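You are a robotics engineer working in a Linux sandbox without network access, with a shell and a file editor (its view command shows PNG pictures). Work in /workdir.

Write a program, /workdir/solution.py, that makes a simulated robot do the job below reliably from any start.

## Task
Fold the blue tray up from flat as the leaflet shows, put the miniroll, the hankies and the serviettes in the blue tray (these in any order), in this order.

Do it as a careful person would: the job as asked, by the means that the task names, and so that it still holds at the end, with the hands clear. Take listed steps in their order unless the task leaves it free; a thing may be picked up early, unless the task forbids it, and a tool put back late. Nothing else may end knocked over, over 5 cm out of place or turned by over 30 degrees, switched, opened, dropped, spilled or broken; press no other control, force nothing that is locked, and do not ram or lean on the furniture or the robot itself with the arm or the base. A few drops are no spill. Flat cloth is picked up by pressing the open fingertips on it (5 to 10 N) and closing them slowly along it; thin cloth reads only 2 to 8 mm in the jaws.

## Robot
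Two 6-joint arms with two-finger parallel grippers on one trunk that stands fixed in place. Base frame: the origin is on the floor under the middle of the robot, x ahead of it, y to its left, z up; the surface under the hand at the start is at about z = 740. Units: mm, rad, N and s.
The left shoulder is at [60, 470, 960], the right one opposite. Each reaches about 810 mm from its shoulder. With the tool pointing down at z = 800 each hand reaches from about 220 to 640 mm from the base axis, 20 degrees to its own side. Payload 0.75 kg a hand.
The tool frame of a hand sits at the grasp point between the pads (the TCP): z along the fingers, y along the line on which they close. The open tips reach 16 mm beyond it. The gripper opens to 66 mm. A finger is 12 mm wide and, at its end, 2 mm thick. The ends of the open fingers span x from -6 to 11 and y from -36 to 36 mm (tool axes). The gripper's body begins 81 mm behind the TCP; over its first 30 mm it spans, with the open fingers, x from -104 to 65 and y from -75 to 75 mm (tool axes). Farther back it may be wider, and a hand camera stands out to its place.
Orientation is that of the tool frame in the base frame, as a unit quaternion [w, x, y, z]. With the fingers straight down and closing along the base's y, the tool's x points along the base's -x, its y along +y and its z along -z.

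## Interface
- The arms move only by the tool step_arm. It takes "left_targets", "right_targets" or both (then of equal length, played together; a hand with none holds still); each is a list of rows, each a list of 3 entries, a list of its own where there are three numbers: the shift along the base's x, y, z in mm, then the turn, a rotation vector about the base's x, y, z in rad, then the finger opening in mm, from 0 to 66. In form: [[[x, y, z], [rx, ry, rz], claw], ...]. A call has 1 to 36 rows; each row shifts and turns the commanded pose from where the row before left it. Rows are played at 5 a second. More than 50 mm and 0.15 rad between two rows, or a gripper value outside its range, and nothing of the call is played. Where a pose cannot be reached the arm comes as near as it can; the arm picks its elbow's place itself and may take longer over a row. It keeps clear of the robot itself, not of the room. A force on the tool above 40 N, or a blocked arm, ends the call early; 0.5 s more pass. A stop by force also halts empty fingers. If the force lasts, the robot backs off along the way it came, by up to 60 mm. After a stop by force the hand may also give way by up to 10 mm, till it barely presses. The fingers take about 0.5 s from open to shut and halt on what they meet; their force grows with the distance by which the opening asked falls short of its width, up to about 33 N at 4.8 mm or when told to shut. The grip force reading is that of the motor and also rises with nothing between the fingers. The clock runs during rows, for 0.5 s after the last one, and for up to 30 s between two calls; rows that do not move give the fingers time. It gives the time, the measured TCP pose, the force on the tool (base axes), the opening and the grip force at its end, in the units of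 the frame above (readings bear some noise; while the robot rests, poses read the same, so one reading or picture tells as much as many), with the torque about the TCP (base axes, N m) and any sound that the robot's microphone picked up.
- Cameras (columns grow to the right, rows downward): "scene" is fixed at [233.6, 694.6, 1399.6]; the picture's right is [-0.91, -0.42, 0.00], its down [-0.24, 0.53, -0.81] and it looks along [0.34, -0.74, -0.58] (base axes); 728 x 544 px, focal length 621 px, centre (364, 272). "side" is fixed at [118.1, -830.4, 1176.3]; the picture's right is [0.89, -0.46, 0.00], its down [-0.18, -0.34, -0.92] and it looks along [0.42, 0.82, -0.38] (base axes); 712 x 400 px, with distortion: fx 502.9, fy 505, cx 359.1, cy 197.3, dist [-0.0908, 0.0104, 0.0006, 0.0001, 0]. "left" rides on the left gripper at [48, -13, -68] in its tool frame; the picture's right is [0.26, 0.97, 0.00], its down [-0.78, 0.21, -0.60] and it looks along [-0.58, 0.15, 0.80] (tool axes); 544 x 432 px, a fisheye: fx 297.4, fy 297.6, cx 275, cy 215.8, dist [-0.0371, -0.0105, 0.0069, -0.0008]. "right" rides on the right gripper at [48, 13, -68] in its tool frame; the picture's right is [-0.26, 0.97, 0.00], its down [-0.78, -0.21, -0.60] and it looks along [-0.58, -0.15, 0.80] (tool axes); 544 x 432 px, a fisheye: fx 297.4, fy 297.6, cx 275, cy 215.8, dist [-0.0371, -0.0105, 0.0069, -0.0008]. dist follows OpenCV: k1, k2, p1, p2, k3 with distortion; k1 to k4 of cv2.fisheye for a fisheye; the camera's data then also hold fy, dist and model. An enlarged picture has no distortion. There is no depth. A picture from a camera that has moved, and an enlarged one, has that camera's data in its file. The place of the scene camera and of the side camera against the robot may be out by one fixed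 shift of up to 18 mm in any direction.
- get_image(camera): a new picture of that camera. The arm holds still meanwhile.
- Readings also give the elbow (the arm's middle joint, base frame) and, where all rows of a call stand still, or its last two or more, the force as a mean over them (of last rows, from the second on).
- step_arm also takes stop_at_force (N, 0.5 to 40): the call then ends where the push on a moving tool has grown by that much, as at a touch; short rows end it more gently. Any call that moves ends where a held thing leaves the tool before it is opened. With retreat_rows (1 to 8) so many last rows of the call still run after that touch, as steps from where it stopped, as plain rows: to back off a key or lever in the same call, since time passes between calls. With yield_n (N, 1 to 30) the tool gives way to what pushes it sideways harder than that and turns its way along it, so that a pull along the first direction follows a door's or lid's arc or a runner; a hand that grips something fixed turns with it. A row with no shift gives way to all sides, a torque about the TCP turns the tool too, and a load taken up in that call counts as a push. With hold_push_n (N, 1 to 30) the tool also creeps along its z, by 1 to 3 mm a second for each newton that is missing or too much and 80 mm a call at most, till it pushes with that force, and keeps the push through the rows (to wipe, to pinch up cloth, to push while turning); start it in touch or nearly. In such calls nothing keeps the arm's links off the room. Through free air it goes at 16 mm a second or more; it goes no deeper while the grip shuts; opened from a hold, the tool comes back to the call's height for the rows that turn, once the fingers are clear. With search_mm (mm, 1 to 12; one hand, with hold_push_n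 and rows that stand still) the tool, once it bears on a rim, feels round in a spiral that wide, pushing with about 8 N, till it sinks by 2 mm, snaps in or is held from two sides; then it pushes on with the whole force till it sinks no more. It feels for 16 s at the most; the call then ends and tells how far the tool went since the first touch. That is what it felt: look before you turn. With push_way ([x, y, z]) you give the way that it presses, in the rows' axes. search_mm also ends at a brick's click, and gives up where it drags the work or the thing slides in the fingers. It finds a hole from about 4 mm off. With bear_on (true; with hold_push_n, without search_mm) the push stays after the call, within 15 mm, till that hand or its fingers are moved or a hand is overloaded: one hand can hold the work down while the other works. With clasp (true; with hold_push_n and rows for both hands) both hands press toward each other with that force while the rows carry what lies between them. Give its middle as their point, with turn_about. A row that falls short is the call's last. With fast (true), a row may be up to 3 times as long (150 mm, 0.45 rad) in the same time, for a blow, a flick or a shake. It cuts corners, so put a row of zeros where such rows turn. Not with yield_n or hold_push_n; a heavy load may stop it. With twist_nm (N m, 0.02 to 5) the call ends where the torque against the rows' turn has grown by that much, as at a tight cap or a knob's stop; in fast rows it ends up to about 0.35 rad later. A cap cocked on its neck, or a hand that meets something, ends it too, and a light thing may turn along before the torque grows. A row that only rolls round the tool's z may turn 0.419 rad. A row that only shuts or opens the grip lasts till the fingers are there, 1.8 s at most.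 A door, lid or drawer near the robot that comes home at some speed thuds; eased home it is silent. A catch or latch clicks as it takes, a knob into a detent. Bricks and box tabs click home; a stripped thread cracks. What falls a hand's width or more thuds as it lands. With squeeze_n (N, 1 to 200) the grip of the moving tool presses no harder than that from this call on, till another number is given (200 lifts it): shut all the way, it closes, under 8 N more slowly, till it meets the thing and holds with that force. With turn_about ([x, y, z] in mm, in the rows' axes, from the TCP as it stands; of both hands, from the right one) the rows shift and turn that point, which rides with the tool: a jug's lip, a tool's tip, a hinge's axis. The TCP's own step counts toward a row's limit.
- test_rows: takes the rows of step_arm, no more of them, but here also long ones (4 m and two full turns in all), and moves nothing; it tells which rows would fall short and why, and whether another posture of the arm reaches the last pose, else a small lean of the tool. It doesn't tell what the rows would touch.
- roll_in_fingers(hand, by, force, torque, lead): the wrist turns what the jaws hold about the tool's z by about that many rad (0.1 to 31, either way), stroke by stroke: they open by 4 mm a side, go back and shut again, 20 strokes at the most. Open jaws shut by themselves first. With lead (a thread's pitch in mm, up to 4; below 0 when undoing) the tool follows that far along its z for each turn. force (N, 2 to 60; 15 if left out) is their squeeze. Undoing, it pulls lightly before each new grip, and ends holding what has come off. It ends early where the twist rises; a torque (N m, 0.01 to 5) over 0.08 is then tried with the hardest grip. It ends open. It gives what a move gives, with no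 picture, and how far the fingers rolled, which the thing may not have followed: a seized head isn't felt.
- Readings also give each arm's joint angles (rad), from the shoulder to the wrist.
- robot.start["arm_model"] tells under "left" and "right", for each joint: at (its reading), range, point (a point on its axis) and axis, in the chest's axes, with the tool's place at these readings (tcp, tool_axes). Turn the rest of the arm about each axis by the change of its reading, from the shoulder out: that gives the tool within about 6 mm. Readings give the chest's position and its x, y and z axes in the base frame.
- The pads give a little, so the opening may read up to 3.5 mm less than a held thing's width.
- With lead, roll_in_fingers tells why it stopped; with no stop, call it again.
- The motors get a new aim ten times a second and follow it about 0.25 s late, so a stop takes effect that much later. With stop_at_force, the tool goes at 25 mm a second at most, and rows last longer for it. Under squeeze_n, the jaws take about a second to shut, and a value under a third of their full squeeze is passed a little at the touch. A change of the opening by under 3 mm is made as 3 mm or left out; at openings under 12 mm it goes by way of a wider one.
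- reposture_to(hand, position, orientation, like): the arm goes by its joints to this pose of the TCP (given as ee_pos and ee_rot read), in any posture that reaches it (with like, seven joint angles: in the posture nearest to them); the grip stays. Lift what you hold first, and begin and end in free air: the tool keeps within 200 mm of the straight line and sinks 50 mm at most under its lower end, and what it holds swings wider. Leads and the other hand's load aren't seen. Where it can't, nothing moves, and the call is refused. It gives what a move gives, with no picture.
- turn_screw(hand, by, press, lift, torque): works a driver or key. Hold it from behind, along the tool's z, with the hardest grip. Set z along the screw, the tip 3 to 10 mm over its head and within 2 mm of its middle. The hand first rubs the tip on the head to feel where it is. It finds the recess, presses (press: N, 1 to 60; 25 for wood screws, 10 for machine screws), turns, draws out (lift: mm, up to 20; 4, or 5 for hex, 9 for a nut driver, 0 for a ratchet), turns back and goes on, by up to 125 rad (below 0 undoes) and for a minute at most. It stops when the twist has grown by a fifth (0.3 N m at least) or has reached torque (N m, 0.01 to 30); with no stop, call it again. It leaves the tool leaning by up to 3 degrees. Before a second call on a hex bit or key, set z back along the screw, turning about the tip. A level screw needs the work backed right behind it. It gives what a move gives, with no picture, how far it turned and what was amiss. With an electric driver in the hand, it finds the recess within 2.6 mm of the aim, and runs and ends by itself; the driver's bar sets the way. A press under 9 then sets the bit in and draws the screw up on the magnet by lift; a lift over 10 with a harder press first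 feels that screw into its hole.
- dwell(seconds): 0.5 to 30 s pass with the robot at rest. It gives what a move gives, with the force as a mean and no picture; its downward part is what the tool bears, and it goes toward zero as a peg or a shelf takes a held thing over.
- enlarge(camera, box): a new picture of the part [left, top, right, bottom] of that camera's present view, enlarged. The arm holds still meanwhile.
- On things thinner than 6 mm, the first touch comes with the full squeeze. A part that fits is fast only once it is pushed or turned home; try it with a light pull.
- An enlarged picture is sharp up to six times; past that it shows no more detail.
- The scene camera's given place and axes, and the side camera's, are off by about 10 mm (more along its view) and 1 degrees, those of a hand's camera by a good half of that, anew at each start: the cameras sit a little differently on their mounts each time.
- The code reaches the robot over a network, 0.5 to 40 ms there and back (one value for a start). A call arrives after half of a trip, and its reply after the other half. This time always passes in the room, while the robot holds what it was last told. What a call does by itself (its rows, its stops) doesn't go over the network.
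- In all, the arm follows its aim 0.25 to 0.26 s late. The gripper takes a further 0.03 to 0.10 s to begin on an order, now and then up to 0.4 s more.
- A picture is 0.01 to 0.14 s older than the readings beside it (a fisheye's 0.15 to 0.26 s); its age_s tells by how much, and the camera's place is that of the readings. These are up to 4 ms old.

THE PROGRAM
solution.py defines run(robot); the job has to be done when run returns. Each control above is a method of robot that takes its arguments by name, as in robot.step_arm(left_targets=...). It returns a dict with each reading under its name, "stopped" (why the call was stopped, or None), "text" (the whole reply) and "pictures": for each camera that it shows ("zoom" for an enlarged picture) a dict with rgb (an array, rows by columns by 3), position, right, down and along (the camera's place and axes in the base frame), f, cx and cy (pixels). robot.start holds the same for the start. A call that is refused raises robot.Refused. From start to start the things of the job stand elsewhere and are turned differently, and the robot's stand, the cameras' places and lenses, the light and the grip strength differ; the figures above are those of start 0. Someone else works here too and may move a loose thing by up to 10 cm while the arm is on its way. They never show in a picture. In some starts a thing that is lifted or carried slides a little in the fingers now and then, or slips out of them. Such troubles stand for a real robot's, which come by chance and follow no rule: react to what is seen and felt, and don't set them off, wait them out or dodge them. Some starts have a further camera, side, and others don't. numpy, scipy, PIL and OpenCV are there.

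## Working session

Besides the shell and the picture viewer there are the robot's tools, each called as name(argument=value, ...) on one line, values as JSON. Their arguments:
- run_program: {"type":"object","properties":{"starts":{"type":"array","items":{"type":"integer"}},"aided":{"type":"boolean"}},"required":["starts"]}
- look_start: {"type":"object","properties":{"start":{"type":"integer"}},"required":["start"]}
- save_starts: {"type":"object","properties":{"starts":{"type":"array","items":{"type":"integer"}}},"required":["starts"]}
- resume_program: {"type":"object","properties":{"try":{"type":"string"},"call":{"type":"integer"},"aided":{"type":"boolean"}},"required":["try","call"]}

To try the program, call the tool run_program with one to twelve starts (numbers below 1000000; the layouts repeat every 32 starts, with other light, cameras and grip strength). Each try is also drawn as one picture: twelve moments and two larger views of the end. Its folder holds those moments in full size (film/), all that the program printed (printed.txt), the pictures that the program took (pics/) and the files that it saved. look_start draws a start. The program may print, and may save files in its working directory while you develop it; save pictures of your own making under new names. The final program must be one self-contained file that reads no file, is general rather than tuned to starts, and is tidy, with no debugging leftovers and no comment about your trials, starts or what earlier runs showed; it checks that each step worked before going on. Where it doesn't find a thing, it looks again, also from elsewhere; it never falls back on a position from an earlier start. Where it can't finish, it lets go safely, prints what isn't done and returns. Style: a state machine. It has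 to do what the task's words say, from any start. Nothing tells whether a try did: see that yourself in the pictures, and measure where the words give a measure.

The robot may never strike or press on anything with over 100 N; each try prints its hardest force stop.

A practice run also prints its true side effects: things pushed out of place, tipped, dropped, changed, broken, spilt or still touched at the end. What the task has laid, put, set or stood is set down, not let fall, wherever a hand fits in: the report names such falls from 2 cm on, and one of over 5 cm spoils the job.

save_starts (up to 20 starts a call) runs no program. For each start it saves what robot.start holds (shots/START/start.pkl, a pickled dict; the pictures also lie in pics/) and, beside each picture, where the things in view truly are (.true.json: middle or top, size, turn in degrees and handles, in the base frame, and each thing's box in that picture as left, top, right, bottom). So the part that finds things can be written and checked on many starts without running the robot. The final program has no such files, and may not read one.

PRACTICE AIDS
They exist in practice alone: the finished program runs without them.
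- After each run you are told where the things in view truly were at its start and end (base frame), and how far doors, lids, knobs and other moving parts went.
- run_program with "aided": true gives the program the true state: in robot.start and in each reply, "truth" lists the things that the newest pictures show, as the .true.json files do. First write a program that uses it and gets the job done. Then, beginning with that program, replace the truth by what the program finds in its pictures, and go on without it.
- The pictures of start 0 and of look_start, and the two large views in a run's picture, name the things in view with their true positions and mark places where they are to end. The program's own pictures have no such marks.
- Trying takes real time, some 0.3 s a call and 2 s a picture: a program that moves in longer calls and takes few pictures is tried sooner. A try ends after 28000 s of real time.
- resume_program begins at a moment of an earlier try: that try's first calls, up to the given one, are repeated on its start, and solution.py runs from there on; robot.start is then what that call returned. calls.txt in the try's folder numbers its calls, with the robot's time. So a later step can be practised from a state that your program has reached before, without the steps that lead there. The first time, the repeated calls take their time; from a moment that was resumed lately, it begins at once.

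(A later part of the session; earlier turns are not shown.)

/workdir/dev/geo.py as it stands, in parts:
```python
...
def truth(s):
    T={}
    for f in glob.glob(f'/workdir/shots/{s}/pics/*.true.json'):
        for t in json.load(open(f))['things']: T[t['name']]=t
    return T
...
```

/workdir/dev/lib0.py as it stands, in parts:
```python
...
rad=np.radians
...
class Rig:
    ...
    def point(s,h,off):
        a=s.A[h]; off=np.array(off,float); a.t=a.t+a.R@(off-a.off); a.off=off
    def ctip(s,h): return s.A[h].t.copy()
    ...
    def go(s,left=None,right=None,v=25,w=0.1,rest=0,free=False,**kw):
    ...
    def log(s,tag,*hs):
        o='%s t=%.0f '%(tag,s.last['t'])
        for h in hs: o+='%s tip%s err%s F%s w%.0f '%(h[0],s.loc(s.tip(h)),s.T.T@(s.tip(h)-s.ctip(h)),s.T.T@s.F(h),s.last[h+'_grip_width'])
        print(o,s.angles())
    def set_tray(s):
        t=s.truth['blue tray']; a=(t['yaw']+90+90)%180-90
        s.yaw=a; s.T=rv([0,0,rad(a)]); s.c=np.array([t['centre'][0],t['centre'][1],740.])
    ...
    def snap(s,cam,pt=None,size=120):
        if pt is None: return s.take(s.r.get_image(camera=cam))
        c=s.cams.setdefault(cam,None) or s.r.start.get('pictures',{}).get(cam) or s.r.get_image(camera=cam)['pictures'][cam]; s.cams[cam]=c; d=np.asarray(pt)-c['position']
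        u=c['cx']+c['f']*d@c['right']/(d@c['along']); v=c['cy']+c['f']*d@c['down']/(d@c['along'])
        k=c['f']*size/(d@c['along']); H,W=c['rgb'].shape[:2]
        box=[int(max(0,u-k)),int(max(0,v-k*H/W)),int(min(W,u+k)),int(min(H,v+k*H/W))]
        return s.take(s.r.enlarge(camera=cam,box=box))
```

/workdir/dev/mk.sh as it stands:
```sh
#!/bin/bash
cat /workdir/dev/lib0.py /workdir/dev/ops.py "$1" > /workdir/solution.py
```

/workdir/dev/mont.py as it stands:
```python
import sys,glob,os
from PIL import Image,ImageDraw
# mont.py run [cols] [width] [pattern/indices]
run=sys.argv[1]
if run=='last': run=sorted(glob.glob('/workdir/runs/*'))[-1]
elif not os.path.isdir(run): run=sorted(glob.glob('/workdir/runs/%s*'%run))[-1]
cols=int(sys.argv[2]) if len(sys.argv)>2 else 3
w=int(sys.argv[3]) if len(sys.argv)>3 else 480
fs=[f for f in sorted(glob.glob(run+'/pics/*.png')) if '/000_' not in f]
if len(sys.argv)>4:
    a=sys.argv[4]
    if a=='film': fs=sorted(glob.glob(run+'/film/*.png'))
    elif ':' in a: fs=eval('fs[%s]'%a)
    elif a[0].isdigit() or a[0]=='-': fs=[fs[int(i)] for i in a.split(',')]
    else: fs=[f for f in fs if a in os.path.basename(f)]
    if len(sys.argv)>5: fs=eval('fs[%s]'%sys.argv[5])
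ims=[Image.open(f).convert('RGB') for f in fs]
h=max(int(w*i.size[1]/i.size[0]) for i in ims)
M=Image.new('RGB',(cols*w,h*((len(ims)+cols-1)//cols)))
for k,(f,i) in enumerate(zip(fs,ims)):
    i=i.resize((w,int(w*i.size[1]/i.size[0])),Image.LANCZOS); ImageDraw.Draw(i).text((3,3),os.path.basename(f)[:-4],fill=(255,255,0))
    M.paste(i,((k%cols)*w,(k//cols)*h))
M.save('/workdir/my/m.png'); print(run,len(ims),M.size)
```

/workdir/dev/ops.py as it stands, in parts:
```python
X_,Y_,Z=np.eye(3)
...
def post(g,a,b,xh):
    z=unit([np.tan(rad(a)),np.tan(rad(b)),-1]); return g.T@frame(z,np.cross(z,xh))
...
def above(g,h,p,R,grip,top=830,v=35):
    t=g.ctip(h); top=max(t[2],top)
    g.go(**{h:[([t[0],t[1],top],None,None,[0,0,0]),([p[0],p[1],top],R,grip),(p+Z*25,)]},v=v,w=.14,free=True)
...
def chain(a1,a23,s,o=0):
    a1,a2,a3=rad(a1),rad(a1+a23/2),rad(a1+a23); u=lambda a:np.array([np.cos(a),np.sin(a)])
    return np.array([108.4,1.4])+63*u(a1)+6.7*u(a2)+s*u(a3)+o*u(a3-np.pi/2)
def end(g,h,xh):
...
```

resume_program(try="031_start0", call=103, aided=true)

```text
start 0: the program ran to its end; ended at 225 s after 46 calls; force stops 0; side effects: smp tray is still touched; smp tray right inner is still touched; picture: runs/034_start0/film.png
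truly, at the start (base frame, mm): blue tray middle [428.0, -38.0, 741.0], turned -92.0 degrees; miniroll middle [532.0, 359.0, 789.0], turned -37.0 degrees; blue tray inside top [432.0, -38.0, 743.0], turned -92.0 degrees; hankies middle [681.0, -271.0, 753.0], turned 89.0 degrees; serviettes middle [589.0, -413.0, 758.0], turned 93.0 degrees; blue tray left front ear middle [338.0, 101.0, 741.0], turned to 0.0 degrees (shut 90.0, open 0.0); blue tray right wall top middle [421.0, -212.0, 741.0], turned to 0.0 degrees (shut 90.0, open 0.0); blue tray right front ear middle [326.0, -168.0, 741.0], turned to 0.0 degrees (shut 90.0, open 0.0); blue tray right outer wall middle [422.0, -177.0, 741.0], turned to 0.0 degrees (shut 90.0, open 0.0); blue tray left wall top middle [436.0, 137.0, 741.0], turned to 0.0 degrees (shut 90.0, open 0.0); blue tray right inner wall middle [419.0, -247.0, 741.0], turned to 0.0 degrees (shut 90.0, open 0.0); blue tray left outer wall middle [434.0, 102.0, 741.0], turned to 0.0 degrees (shut 90.0, open 0.0); blue tray left inner wall middle [437.0, 171.0, 741.0], turned to 0.0 degrees (shut 90.0, open 0.0); blue tray front wall middle [330.0, -33.0, 741.0], turned to 0.0 degrees (shut 90.0, open 0.0); blue tray right back ear middle [519.0, -176.0, 741.0], turned to 0.0 degrees (shut 90.0, open 0.0); blue tray left back ear middle [531.0, 93.0, 741.0], turned to 0.0 degrees (shut 90.0, open 0.0)
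truly, at the end (base frame, mm): blue tray middle [405.0, -37.0, 741.0], turned -94.0 degrees; miniroll middle [532.0, 359.0, 789.0], turned -37.0 degrees; blue tray inside top [409.0, -37.0, 743.0], turned -94.0 degrees; hankies middle [681.0, -271.0, 753.0], turned 89.0 degrees; serviettes middle [589.0, -413.0, 758.0], turned 93.0 degrees; blue tray right inner wall middle [396.0, -193.0, 813.0], turned to 61.5 degrees (shut 90.0, open 0.0); blue tray right wall top middle [395.0, -199.0, 781.0], turned to 7.4 degrees (shut 90.0, open 0.0); blue tray left outer wall middle [414.0, 103.0, 742.0], turned to 0.5 degrees (shut 90.0, open 0.0); blue tray right outer wall middle [397.0, -171.0, 760.0], turned to 35.8 degrees (shut 90.0, open 0.0); blue tray right back ear middle [444.0, -151.0, 778.0], turned to 77.3 degrees (shut 90.0, open 0.0); blue tray right front ear middle [354.0, -145.0, 778.0], turned to 79.3 degrees (shut 90.0, open 0.0); blue tray left back ear middle [491.0, 92.0, 770.0], turned to -5.8 degrees (shut 90.0, open 0.0); blue tray back wall middle [480.0, -42.0, 772.0], turned to 75.2 degrees (shut 90.0, open 0.0); blue tray front wall middle [332.0, -33.0, 772.0], turned to 76.7 degrees (shut 90.0, open 0.0); blue tray left front ear middle [334.0, 102.0, 769.0], turned to -12.5 degrees (shut 90.0, open 0.0); blue tray left wall top middle [416.0, 137.0, 742.0], turned to 0.0 degrees (shut 90.0, open 0.0)
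truly, parts that move: blue tray left front ear turns from 90 (shut) to 0 (open) degrees: 0 at the start, -12.5 to 0 on the way, -12.5 at the end; blue tray right wall top turns from 90 (shut) to 0 (open) degrees: 0 at the start, 0 to 14.2 on the way, 7.4 at the end; blue tray right front ear turns from 90 (shut) to 0 (open) degrees: 0 at the start, -12.5 to 154.2 on the way, 79.3 at the end; blue tray right outer wall turns from 90 (shut) to 0 (open) degrees: 0 at the start, 0 to 46.4 on the way, 35.8 at the end; blue tray left wall top turns from 90 (shut) to 0 (open) degrees: 0 at the start, 0 to 0 on the way, 0 at the end; blue tray right inner wall turns from 90 (shut) to 0 (open) degrees: 0 at the start, 0 to 78.1 on the way, 61.5 at the end; blue tray left outer wall turns from 90 (shut) to 0 (open) degrees: 0 at the start, 0 to 0.7 on the way, 0.5 at the end; blue tray left inner wall turns from 90 (shut) to 0 (open) degrees: 0 at the start, -0.1 to 0 on the way, -0.1 at the end
-94.0 t0
end15 t=218 r tip[   1.6 -208.9   58.6] err[ 1.6 -1.5  0.1] F[-0.4 -3.2 -4.9] w0  fw=76.7 bw=75.2 lfe=-12.5 lbe=-5.8 rfe=79.3 rbe=77.4 row=12.7 rwt=11.8 riw=35.9 | [405.0, -37.0, 741.0] -94.0 t0
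   !! right hand out of reach, approached as far as the arm can: row 6 (row 6: joint 6 at its end (1 is at the shoulder); short by 10.0 mm and 0.035 rad)
end50 t=220 r tip[   1.6 -180.8   83.3] err[0. 0. 0.] F[-0.2 -1.5 -0.7] w0  fw=76.7 bw=75.2 lfe=-12.5 lbe=-5.8 rfe=79.3 rbe=77.4 row=27.3 rwt=13.9 riw=40.9 | [405.0, -37.0, 741.0] -94.0 t0
   !! right hand out of reach, approached as far as the arm can: row 1 (row 1: joint 6 at its end (1 is at the shoulder); short by 7.0 mm and 0.035 rad)
end90 t=221 r tip[   2.3 -181.4   84. ] err[0. 0. 0.] F[-3.3 -2.8 -2.9] w30  fw=76.7 bw=75.2 lfe=-12.5 lbe=-5.8 rfe=79.3 rbe=77.4 row=35.0 rwt=13.8 riw=41.9 | [405.0, -37.0, 741.0] -94.0 t0
   !! right hand out of reach, approached as far as the arm can: row 1 (row 1: joint 6 at its end (1 is at the shoulder); short by 5.0 mm and 0.017 rad)
end125 t=222 r tip[   3.5 -177.6   86.2] err[0. 0. 0.] F[-7.8 -5.6  3.8] w62  fw=76.7 bw=75.2 lfe=-12.5 lbe=-5.8 rfe=79.3 rbe=77.4 row=46.4 rwt=13.1 riw=41.0 | [405.0, -37.0, 741.0] -94.0 t0
   !! right hand out of reach, approached as far as the arm can: row 2 (row 2: joint 6 at its end (1 is at the shoulder); short by 6.0 mm and 0.035 rad)
end168 t=223 r tip[   4.5 -175.1   75. ] err[0. 0. 0.] F[-8.6 -6.5  4.9] w38  fw=76.7 bw=75.2 lfe=-12.5 lbe=-5.8 rfe=79.3 rbe=77.4 row=29.1 rwt=14.2 riw=63.0 | [405.0, -37.0, 741.0] -94.0 t0
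   !! right hand out of reach, approached as far as the arm can: row 2 (row 2: joint 6 at its end (1 is at the shoulder); short by 4.0 mm and 0.035 rad)
pinch t=224 r tip[   4.1 -171.8   65. ] err[0. 0. 0.] F[-8.7 -5.5  4.2] w9  fw=76.7 bw=75.2 lfe=-12.5 lbe=-5.8 rfe=79.3 rbe=77.4 row=14.1 rwt=12.1 riw=78.1 | [405.0, -37.0, 741.0] -94.0 t0
row 2 (row 2: joint 6 at its end (1 is at the shoulder); short by 4.0 mm and 0.035 rad)
right joints allow a turn about the tool's z of: [0.0, -6.109]
chest position: [-0.2, 0.1, 960.0]
chest axes: [[1.0, 0.0, 0.0004], [0.0, 1.0, 0.0001], [-0.0004, -0.0001, 1.0]]
stops so far: 1, the hardest at 40 N
   !! right hand out of reach, approached as far as the arm can: row 3 (row 3: joint 6 at its end (1 is at the shoulder); short by 16.0 mm and 0.017 rad)
ended t=225  fw=76.7 bw=75.2 lfe=-12.5 lbe=-5.8 rfe=79.3 rbe=77.3 row=35.8 rwt=7.4 riw=61.5 | [405.0, -37.0, 741.0] -94.0 t0
```

```bash
cd /workdir; head -24 runs/034_start0/printed.txt | cut -c1-220; python3 dev/mont.py last 4 400
```

```text
hold t=167 l tip[ 1.4 59.1  2.9] err[ 1.4 -0.9  0.6] F[-2.7  1.2 21.3] w60  fw=75.7 bw=74.4 lfe=-12.5 lbe=-5.8 rfe~-12.5 rbe=-5.8 riw=14.4 | [405.0, -38.0, 741.0] -94.0 t0
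ear -1 -1 margin -0.08 0.17
earin t=178 r tip[ -84.  -140.8   41.5] err[ 0.4 -0.7  1.3] F[1.  0.9 3.5] w36  fw=75.7 bw=74.4 lfe=-12.5 lbe=-5.8 rfe=-12.5 rbe~-5.8 riw=14.4 | [405.0, -38.0, 741.0] -94.0 t0
eargrip t=179 r tip[ -84.5 -141.5   39.8] err[-0.  -1.4 -0.3] F[0.  0.8 5.7] w3  fw=77.5 bw=74.4 lfe=-12.5 lbe=-5.8 rfe=-10.9 rbe~-5.8 riw=14.4 | [405.0, -38.0, 741.0] -94.0 t0
ear45 t=181 r tip[ -46.2 -131.3   45.2] err[ 0.6 -0.4 -0.9] F[-4.4 -4.5 -2.2] w2  fw=83.6 bw=74.4 lfe=-12.5 lbe=-5.8 rfe=44.5 rbe=-5.8 riw=14.4 | [405.0, -38.0, 741.0] -94.0 t0
ear90 t=183 r tip[ -36.3 -102.3   46.9] err[-0.4  1.2 -0.5] F[-3.  -3.9 -1.6] w2  fw=82.3 bw=74.4 lfe=-12.5 lbe=-5.8 rfe=92.7 rbe=-5.8 riw=14.4 | [404.0, -38.0, 741.0] -94.0 t0
eartop t=185 r tip[-59.3 -69.9  43.8] err[-1.7  1.9 -1. ] F[-2.3  1.4  4.3] w2  fw=80.2 bw=74.4 lfe=-12.5 lbe=-5.8 rfe=154.2 rbe=-5.8 riw~14.4 | [404.0, -38.0, 741.0] -94.0 t0
earback t=188 r tip[ -38.4 -102.1   48.3] err[-2.5  2.9  0.8] F[ 2.5  6.  -1.6] w2  fw=79.5 bw=74.4 lfe=-12.5 lbe=-5.8 rfe=92.6 rbe=-5.8 riw=14.4 | [404.0, -38.0, 741.0] -94.0 t0
eared t=190  fw=76.7 bw=74.4 lfe=-12.5 lbe=-5.8 rfe=79.3 rbe=-5.8 riw~14.4 | [405.0, -38.0, 741.0] -94.0 t0
ear 1 1 margin 0.32 0.49
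earin t=195 r tip[  79.4 -143.2   41.3] err[-1.9 -2.4  0.4] F[1.2 0.6 1.7] w36  fw=76.7 bw=74.4 lfe=-12.5 lbe=-5.8 rfe=79.3 rbe=-5.8 riw=14.4 | [404.0, -38.0, 741.0] -94.0 t0
eargrip t=196 r tip[  78.1 -143.    36.5] err[-3.2 -2.2 -4.3] F[-10.1  -6.1   2.4] w3  fw=76.7 bw=78.9 lfe=-12.5 lbe=-5.8 rfe=79.3 rbe=-7.6 riw=14.4 | [404.0, -38.0, 741.0] -94.0 t0
ear45 t=198 r tip[  44.  -131.3   42.2] err[-0.8 -2.4 -4.2] F[ 1.1  0.2 -3.6] w2  fw=76.7 bw=80.7 lfe=-12.5 lbe=-5.8 rfe=79.3 rbe=45.7 riw=14.4 | [405.0, -37.0, 741.0] -94.0 t0
ear90 t=200 r tip[  35.3 -101.2   45.4] err[-0.7  0.6 -2.1] F[-8.3 -8.1 -0.8] w2  fw=76.7 bw=78.3 lfe=-12.5 lbe=-5.8 rfe=79.3 rbe=93.4 riw=14.4 | [405.0, -37.0, 741.0] -94.0 t0
eartop t=202 r tip[ 55.5 -68.7  41.2] err[-2.2  3.2 -3.6] F[-8.2 -5.8 -0.2] w2  fw=76.7 bw=78.0 lfe=-12.5 lbe=-5.8 rfe=79.3 rbe=152.3 riw~14.4 | [405.0, -37.0, 741.0] -94.0 t0
earback t=205 r tip[  34.1 -104.3   45. ] err[-1.8  0.7 -2.5] F[ 7.9  8.2 -2.8] w2  fw=76.7 bw=79.0 lfe=-12.5 lbe=-5.8 rfe=79.3 rbe=89.0 riw=14.4 | [405.0, -37.0, 741.0] -94.0 t0
eared t=207  fw=76.7 bw=75.2 lfe=-12.5 lbe=-5.8 rfe=79.3 rbe=77.4 riw~14.4 | [405.0, -37.0, 741.0] -94.0 t0
end15 t=218 r tip[   1.6 -208.9   58.6] err[ 1.6 -1.5  0.1] F[-0.4 -3.2 -4.9] w0  fw=76.7 bw=75.2 lfe=-12.5 lbe=-5.8 rfe=79.3 rbe=77.4 row=12.7 rwt=11.8 riw=35.9 | [405.0, -37.0, 741.0] -94.0 t0
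   !! right hand out of reach, approached as far as the arm can: row 6 (row 6: joint 6 at its end (1 is at the shoulder); short by 10.0 mm and 0.035 rad)
end50 t=220 r tip[   1.6 -180.8   83.3] err[0. 0. 0.] F[-0.2 -1.5 -0.7] w0  fw=76.7 bw=75.2 lfe=-12.5 lbe=-5.8 rfe=79.3 rbe=77.4 row=27.3 rwt=13.9 riw=40.9 | [405.0, -37.0, 741.0] -94.0 t0
   !! right hand out of reach, approached as far as the arm can: row 1 (row 1: joint 6 at its end (1 is at the shoulder); short by 7.0 mm and 0.035 rad)
end90 t=221 r tip[   2.3 -181.4   84. ] err[0. 0. 0.] F[-3.3 -2.8 -2.9] w30  fw=76.7 bw=75.2 lfe=-12.5 lbe=-5.8 rfe=79.3 rbe=77.4 row=35.0 rwt=13.8 riw=41.9 | [405.0, -37.0, 741.0] -94.0 t0
   !! right hand out of reach, approached as far as the arm can: row 1 (row 1: joint 6 at its end (1 is at the shoulder); short by 5.0 mm and 0.017 rad)
end125 t=222 r tip[   3.5 -177.6   86.2] err[0. 0. 0.] F[-7.8 -5.6  3.8] w62  fw=76.7 bw=75.2 lfe=-12.5 lbe=-5.8 rfe=79.3 rbe=77.4 row=46.4 rwt=13.1 riw=41.0 | [405.0, -37.0, 741.0] -94.0 t0
/workdir/runs/034_start0 13 (1600, 1268)
```

View /workdir/my/m.png

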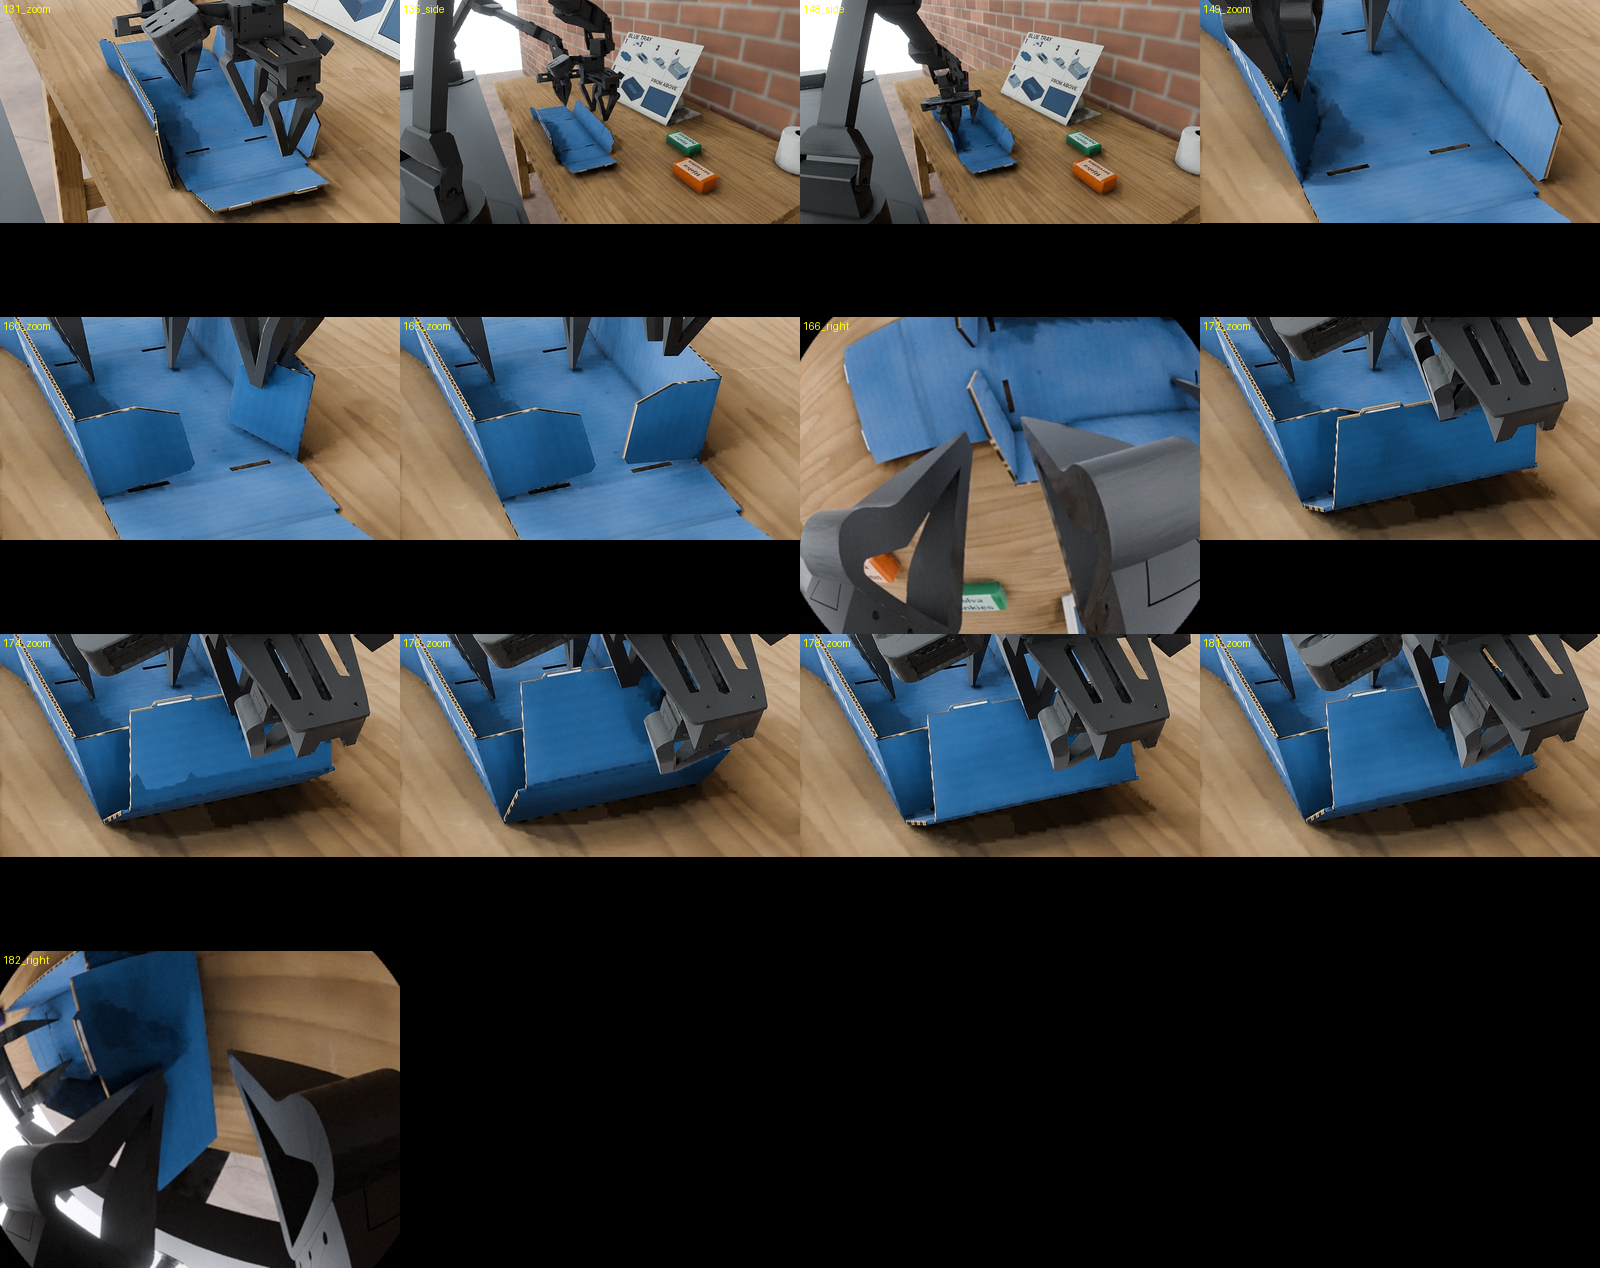

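```bash
cd /workdir
grep -n "" runs/034_start0/calls.txt | sed -n 160,170p | cut -c1-150
cat >> dev/ops.py <<'EOF'
def settle1(g,h):
    g.go(**{h:[(g.ctip(h)+Z*30,)]},free=True,v=20)
    for i in range(2): g.go(**{h:[(g.ctip(h)+Z*5,)]},free=True)
    g.set_tray()
EOF
cat > dev/e16.py <<'EOF'
def run(robot):
    g=Rig(robot); settle1(g,'right'); now=lambda n:g.truth['blue tray '+n]['now']
    end(g,'right',-X_)
    g.snap('right')
EOF
dev/mk.sh dev/e16.py
```

```text
(no output)
```

resume_program(try="034_start0", call=166, aided=true)

```text
refused: call: 1 to 149 in that try
```

```bash
cd /workdir; python3 dev/mont.py last 3 520
```

```text
/workdir/runs/034_start0 13 (1560, 2060)
```

View /workdir/my/m.png

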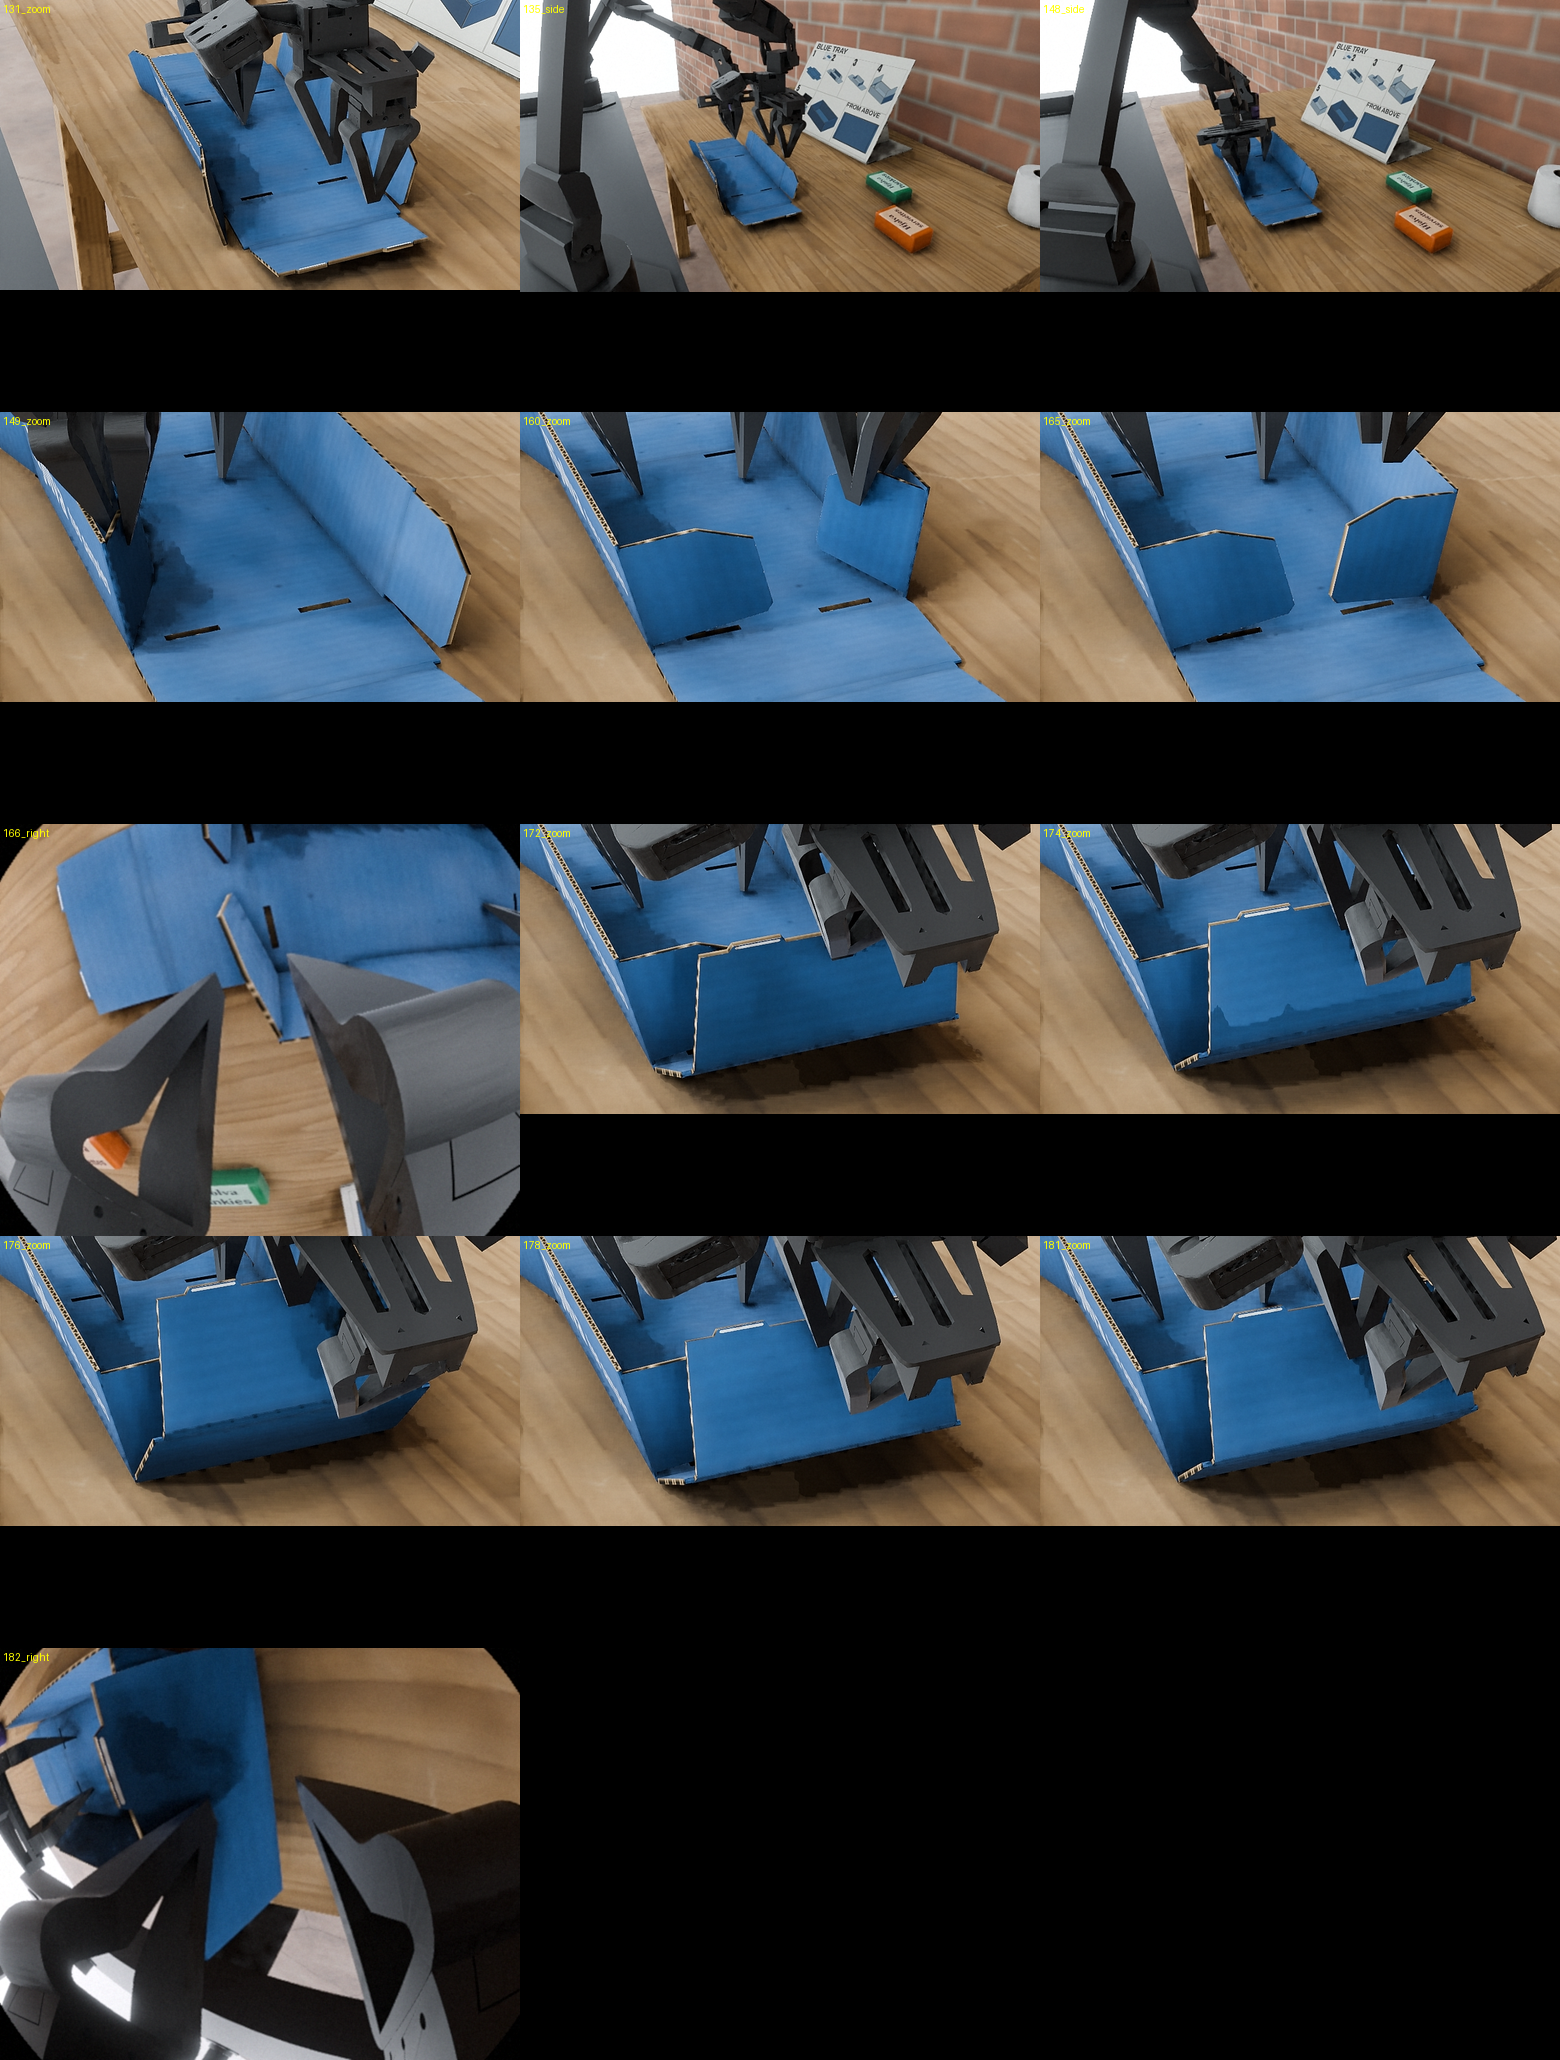

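```bash
cd /workdir; tail -22 runs/034_start0/calls.txt | cut -c1-130
```

```text
128 202.3 s step_arm
129 202.3 s enlarge
130 204.6 s step_arm
131 205.5 s step_arm
132 206.9 s step_arm
133 206.9 s enlarge
134 207.0 s get_image
135 212.9 s step_arm
136 214.4 s step_arm
137 218.3 s step_arm
138 220.1 s step_arm
139 220.1 s enlarge
140 220.8 s step_arm
141 220.8 s enlarge
142 222.1 s step_arm
143 222.1 s enlarge
144 223.0 s step_arm
145 223.0 s enlarge
146 224.2 s step_arm
147 225.3 s step_arm
148 225.3 s enlarge
149 225.3 s get_image
```

resume_program(try="034_start0", call=134, aided=true)

```text
start 0: the program ran to its end; ended at 230 s after 19 calls; force stops 2, the hardest at 47 N; side effects: none; picture: runs/035_start0/film.png
truly, at the start (base frame, mm): blue tray middle [428.0, -38.0, 741.0], turned -92.0 degrees; miniroll middle [532.0, 359.0, 789.0], turned -37.0 degrees; blue tray inside top [432.0, -38.0, 743.0], turned -92.0 degrees; hankies middle [681.0, -271.0, 753.0], turned 89.0 degrees; serviettes middle [589.0, -413.0, 758.0], turned 93.0 degrees; blue tray left front ear middle [338.0, 101.0, 741.0], turned to 0.0 degrees (shut 90.0, open 0.0); blue tray right wall top middle [421.0, -212.0, 741.0], turned to 0.0 degrees (shut 90.0, open 0.0); blue tray right front ear middle [326.0, -168.0, 741.0], turned to 0.0 degrees (shut 90.0, open 0.0); blue tray right outer wall middle [422.0, -177.0, 741.0], turned to 0.0 degrees (shut 90.0, open 0.0); blue tray left wall top middle [436.0, 137.0, 741.0], turned to 0.0 degrees (shut 90.0, open 0.0); blue tray right inner wall middle [419.0, -247.0, 741.0], turned to 0.0 degrees (shut 90.0, open 0.0); blue tray left outer wall middle [434.0, 102.0, 741.0], turned to 0.0 degrees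 (shut 90.0, open 0.0); blue tray left inner wall middle [437.0, 171.0, 741.0], turned to 0.0 degrees (shut 90.0, open 0.0); blue tray front wall middle [330.0, -33.0, 741.0], turned to 0.0 degrees (shut 90.0, open 0.0); blue tray right back ear middle [519.0, -176.0, 741.0], turned to 0.0 degrees (shut 90.0, open 0.0); blue tray left back ear middle [531.0, 93.0, 741.0], turned to 0.0 degrees (shut 90.0, open 0.0)
truly, at the end (base frame, mm): blue tray middle [407.0, -33.0, 741.0], turned -93.0 degrees; miniroll middle [532.0, 359.0, 789.0], turned -37.0 degrees; blue tray inside top [411.0, -33.0, 743.0], turned -93.0 degrees; hankies middle [681.0, -271.0, 753.0], turned 89.0 degrees; serviettes middle [589.0, -413.0, 758.0], turned 93.0 degrees; blue tray right inner wall middle [400.0, -170.0, 829.0], turned to 42.2 degrees (shut 90.0, open 0.0); blue tray left outer wall middle [414.0, 107.0, 742.0], turned to 0.3 degrees (shut 90.0, open 0.0); blue tray right wall top middle [400.0, -179.0, 796.0], turned to 12.1 degrees (shut 90.0, open 0.0); blue tray back wall middle [483.0, -37.0, 772.0], turned to 71.7 degrees (shut 90.0, open 0.0); blue tray front wall middle [331.0, -29.0, 772.0], turned to 72.3 degrees (shut 90.0, open 0.0); blue tray left back ear middle [493.0, 97.0, 769.0], turned to -5.8 degrees (shut 90.0, open 0.0); blue tray right back ear middle [449.0, -146.0, 779.0], turned to 78.3 degrees (shut 90.0, open 0.0); blue tray left front ear middle [332.0, 105.0, 768.0], turned to -12.5 degrees (shut 90.0, open 0.0); blue tray right front ear middle [354.0, -141.0, 779.0], turned to 79.6 degrees (shut 90.0, open 0.0); blue tray left wall top middle [416.0, 142.0, 742.0], turned to -0.0 degrees (shut 90.0, open 0.0); blue tray right outer wall middle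 [401.0, -159.0, 767.0], turned to 55.0 degrees (shut 90.0, open 0.0)
truly, parts that move: blue tray left front ear turns from 90 (shut) to 0 (open) degrees: 0 at the start, -12.5 to 0 on the way, -12.5 at the end; blue tray right wall top turns from 90 (shut) to 0 (open) degrees: 0 at the start, 0 to 27.5 on the way, 12.1 at the end; blue tray right front ear turns from 90 (shut) to 0 (open) degrees: 0 at the start, -12.5 to 154.2 on the way, 79.6 at the end; blue tray right outer wall turns from 90 (shut) to 0 (open) degrees: 0 at the start, 0 to 96.6 on the way, 55 at the end; blue tray left wall top turns from 90 (shut) to 0 (open) degrees: 0 at the start, 0 to 0 on the way, -0 at the end; blue tray right inner wall turns from 90 (shut) to 0 (open) degrees: 0 at the start, 0 to 77.6 on the way, 42.2 at the end; blue tray left outer wall turns from 90 (shut) to 0 (open) degrees: 0 at the start, 0 to 0.7 on the way, 0.3 at the end; blue tray left inner wall turns from 90 (shut) to 0 (open) degrees: 0 at the start, -0.1 to 0 on the way, -0.1 at the end
end15 t=218 r tip[   0.2 -208.1   58.9] err[ 0.2 -0.7  0.4] F[-1.3 -1.7 -5.6] w0  fw=76.7 bw=75.2 lfe=-12.5 lbe=-5.8 rfe=79.3 rbe=77.4 row=12.5 rwt=12.1 riw=36.9 | [405.0, -37.0, 741.0] -94.0 t0
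end50 t=220 r tip[   0.6 -139.9  102.1] err[ 0.6 -1.7 -0.7] F[-6.7 -7.   1.6] w0  fw=76.7 bw=75.2 lfe=-12.5 lbe=-5.8 rfe=79.3 rbe=77.4 row=50.8 rwt=13.6 riw=42.0 | [405.0, -37.0, 741.0] -94.0 t0
end90 t=223 r tip[  1.5 -96.2  70.8] err[ 1.5 -5.  -0.7] F[-6.5 -8.7  2.3] w65  fw=73.5 bw=71.8 lfe=-12.5 lbe=-5.8 rfe=115.0 rbe=110.6 row=96.6 rwt=27.4 riw=43.8 | [405.0, -37.0, 741.0] -94.0 t0
end125 t=225 r tip[  3.6 -83.2  64.1] err[ 3.6  6.3 21.9] F[-12.2 -17.1  28.5] w48  fw=72.1 bw=70.9 lfe=-12.5 lbe=-5.8 rfe=107.3 rbe=105.6 row=95.5 rwt=19.4 riw=72.9 | [405.0, -37.0, 741.0] -94.0 t0
   !! stopped in row 5 (right hand): the force on the tool passed its limit at 47 N (the readings are from after the stop); the commanded pose is now the measured one
end168 t=226 r tip[  3.7 -82.7  64.8] err[0. 0. 0.] F[-1.   1.   9.2] w45  fw=72.3 bw=71.1 lfe=-12.5 lbe=-5.8 rfe=105.2 rbe=104.2 row=94.7 rwt=16.2 riw=77.6 | [405.0, -37.0, 741.0] -94.0 t0
   !! stopped in row 7 (right hand): the force on the tool passed its limit at 45 N (the readings are from after the stop); the commanded pose is now the measured one
pinch t=228 r tip[  6.6 -81.   65.4] err[0. 0. 0.] F[-1.  -1.5  2.3] w40  fw=72.4 bw=71.7 lfe=-12.5 lbe=-5.8 rfe=105.8 rbe=105.2 row=94.9 rwt=16.2 riw=77.5 | [407.0, -34.0, 741.0] -93.0 t0
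t position: [-0.2, -0.0, 960.0]
chest axes: [[1.0, 0.0, 0.0001], [0.0, 1.0, 0.0], [-0.0001, 0.0, 1.0]]
stops so far: 3, the hardest at 47 N
stopped in row 7 (right hand): the force on the tool passed its limit at 45 N (the readings are from after the stop); the commanded pose is now the measured one
ended t=230  fw=72.3 bw=71.7 lfe=-12.5 lbe=-5.8 rfe=79.7 rbe=78.8 row=58.1 rwt=12.2 riw=43.2 | [407.0, -33.0, 741.0] -93.0 t0
```

```bash
cd /workdir; python3 dev/mont.py last 4 400 "[-8:]" 2>/dev/null || python3 dev/mont.py last 4 400 -8:
```

```text
/workdir/runs/035_start0 8 (1600, 634)
```

```bash
cd /workdir; python3 dev/mont.py last 3 520 -6:
```

```text
/workdir/runs/035_start0 6 (1560, 824)
```

View /workdir/my/m.png

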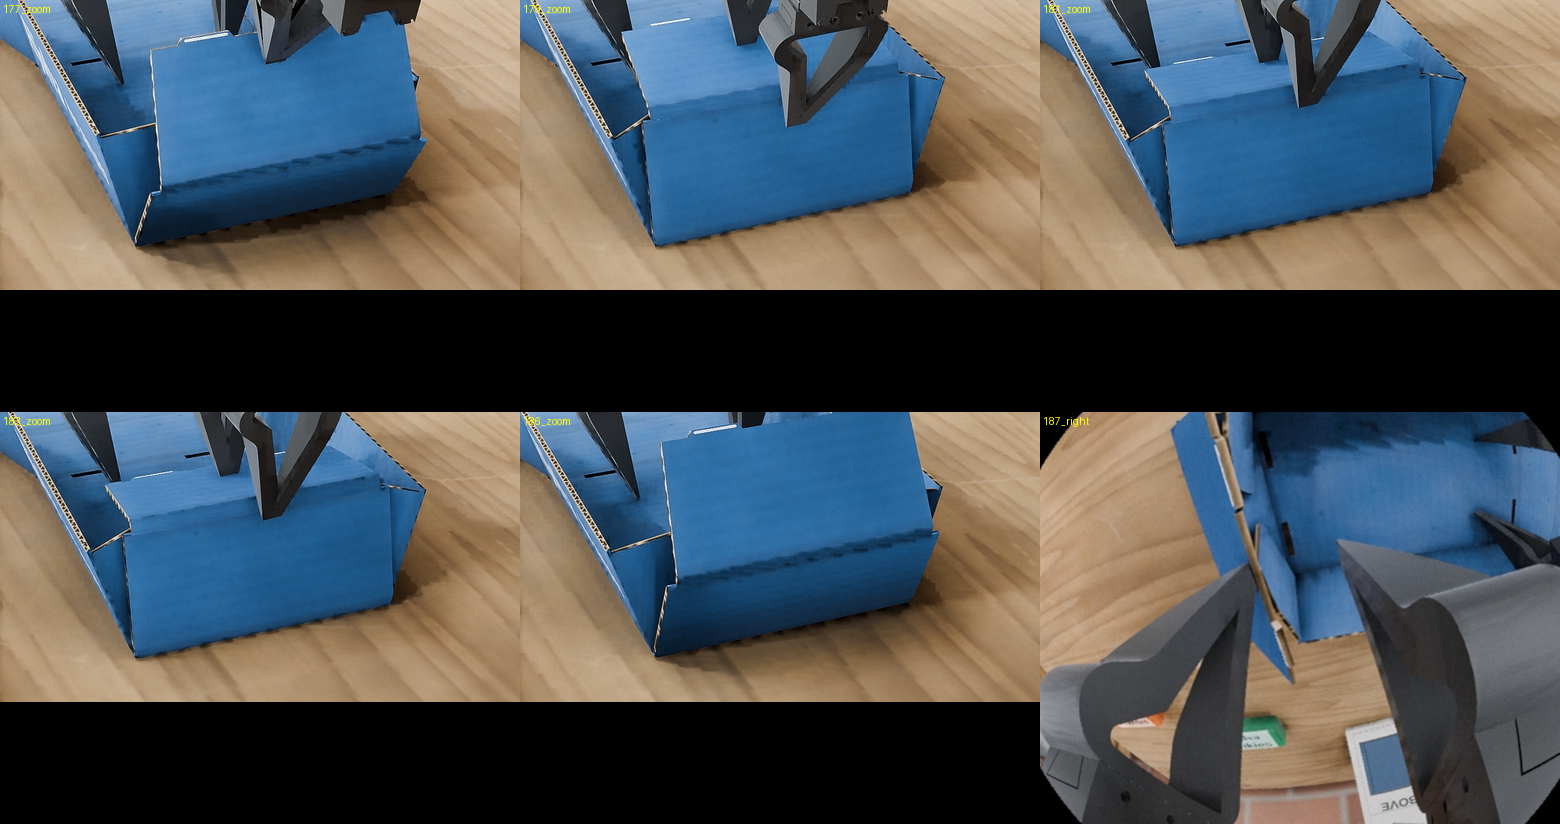

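```bash
cd /workdir; cat >> dev/ops.py <<'EOF'
def end(g,h,xh):
    P=g.P; sy=SIDE[h]; g.point(h,[0,0,16])
    RR=lambda l:post(g,0,-sy*l,xh)
    def at(p,l,w): return (P(0,sy*(p[0]+w/2*np.cos(rad(l))),p[1]-w/2*np.sin(rad(l))),RR(l),w)
    face=np.array([np.sin(rad(15)),np.cos(rad(15))])
    o=P(0,sy*250,3); above(g,h,o,RR(30),0,850); g.go(**{h:[(o,)]},v=6,free=True)
    W=[at((238,3),30,0)]+[at(chain(a,c,62,3)-14*face,30,0) for a,c in ((2,26),(6,34),(15,42))]
    g.go(**{h:W},v=5); g.log('end15',h)
    def seg(tag,*K,n=4,**kw):
        K=np.array(K,float); W=[]
        for a,b in zip(K,K[1:]):
            for i in range(1,n+1):
                a1,c,s,l,w=a+(b-a)*i/n; W.append(at(chain(a1,c,s,2.5),l,round(w)))
        g.go(**{h:W},v=7,**kw); g.log(tag,h); g.snap('side',P(0,sy*100,40),130)
    seg('e1',(20,48,50,30,0),(30,56,50,28,8),(38,64,50,25,28),(46,72,50,22,48),(54,82,50,20,66))
    seg('e2',(54,82,50,20,66),(62,92,50,18,66),(70,104,50,16,66))
    seg('e3',(70,104,50,16,66),(78,115,49,12,66),(85,125,48,6,58))
    seg('e4',(85,125,48,6,58),(88,140,47,0,44),(90,155,46,0,30))
    seg('e5',(90,155,46,0,30),(90,168,45,0,19))
    g.go(**{h:[(P(0,sy*105,24),RR(0),0)]},v=3,squeeze_n=20,rest=3); g.log('pinch',h); g.snap('side',P(0,sy*100,40),130)
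    g.go(**{h:[(None,None,30),(g.ctip(h)+Z*70,)]},v=15,squeeze_n=200); g.log('ended'); g.set_tray(); g.snap('side',P(0,sy*100,40),130)
EOF
dev/mk.sh dev/e16.py
```

```text
(no output)
```

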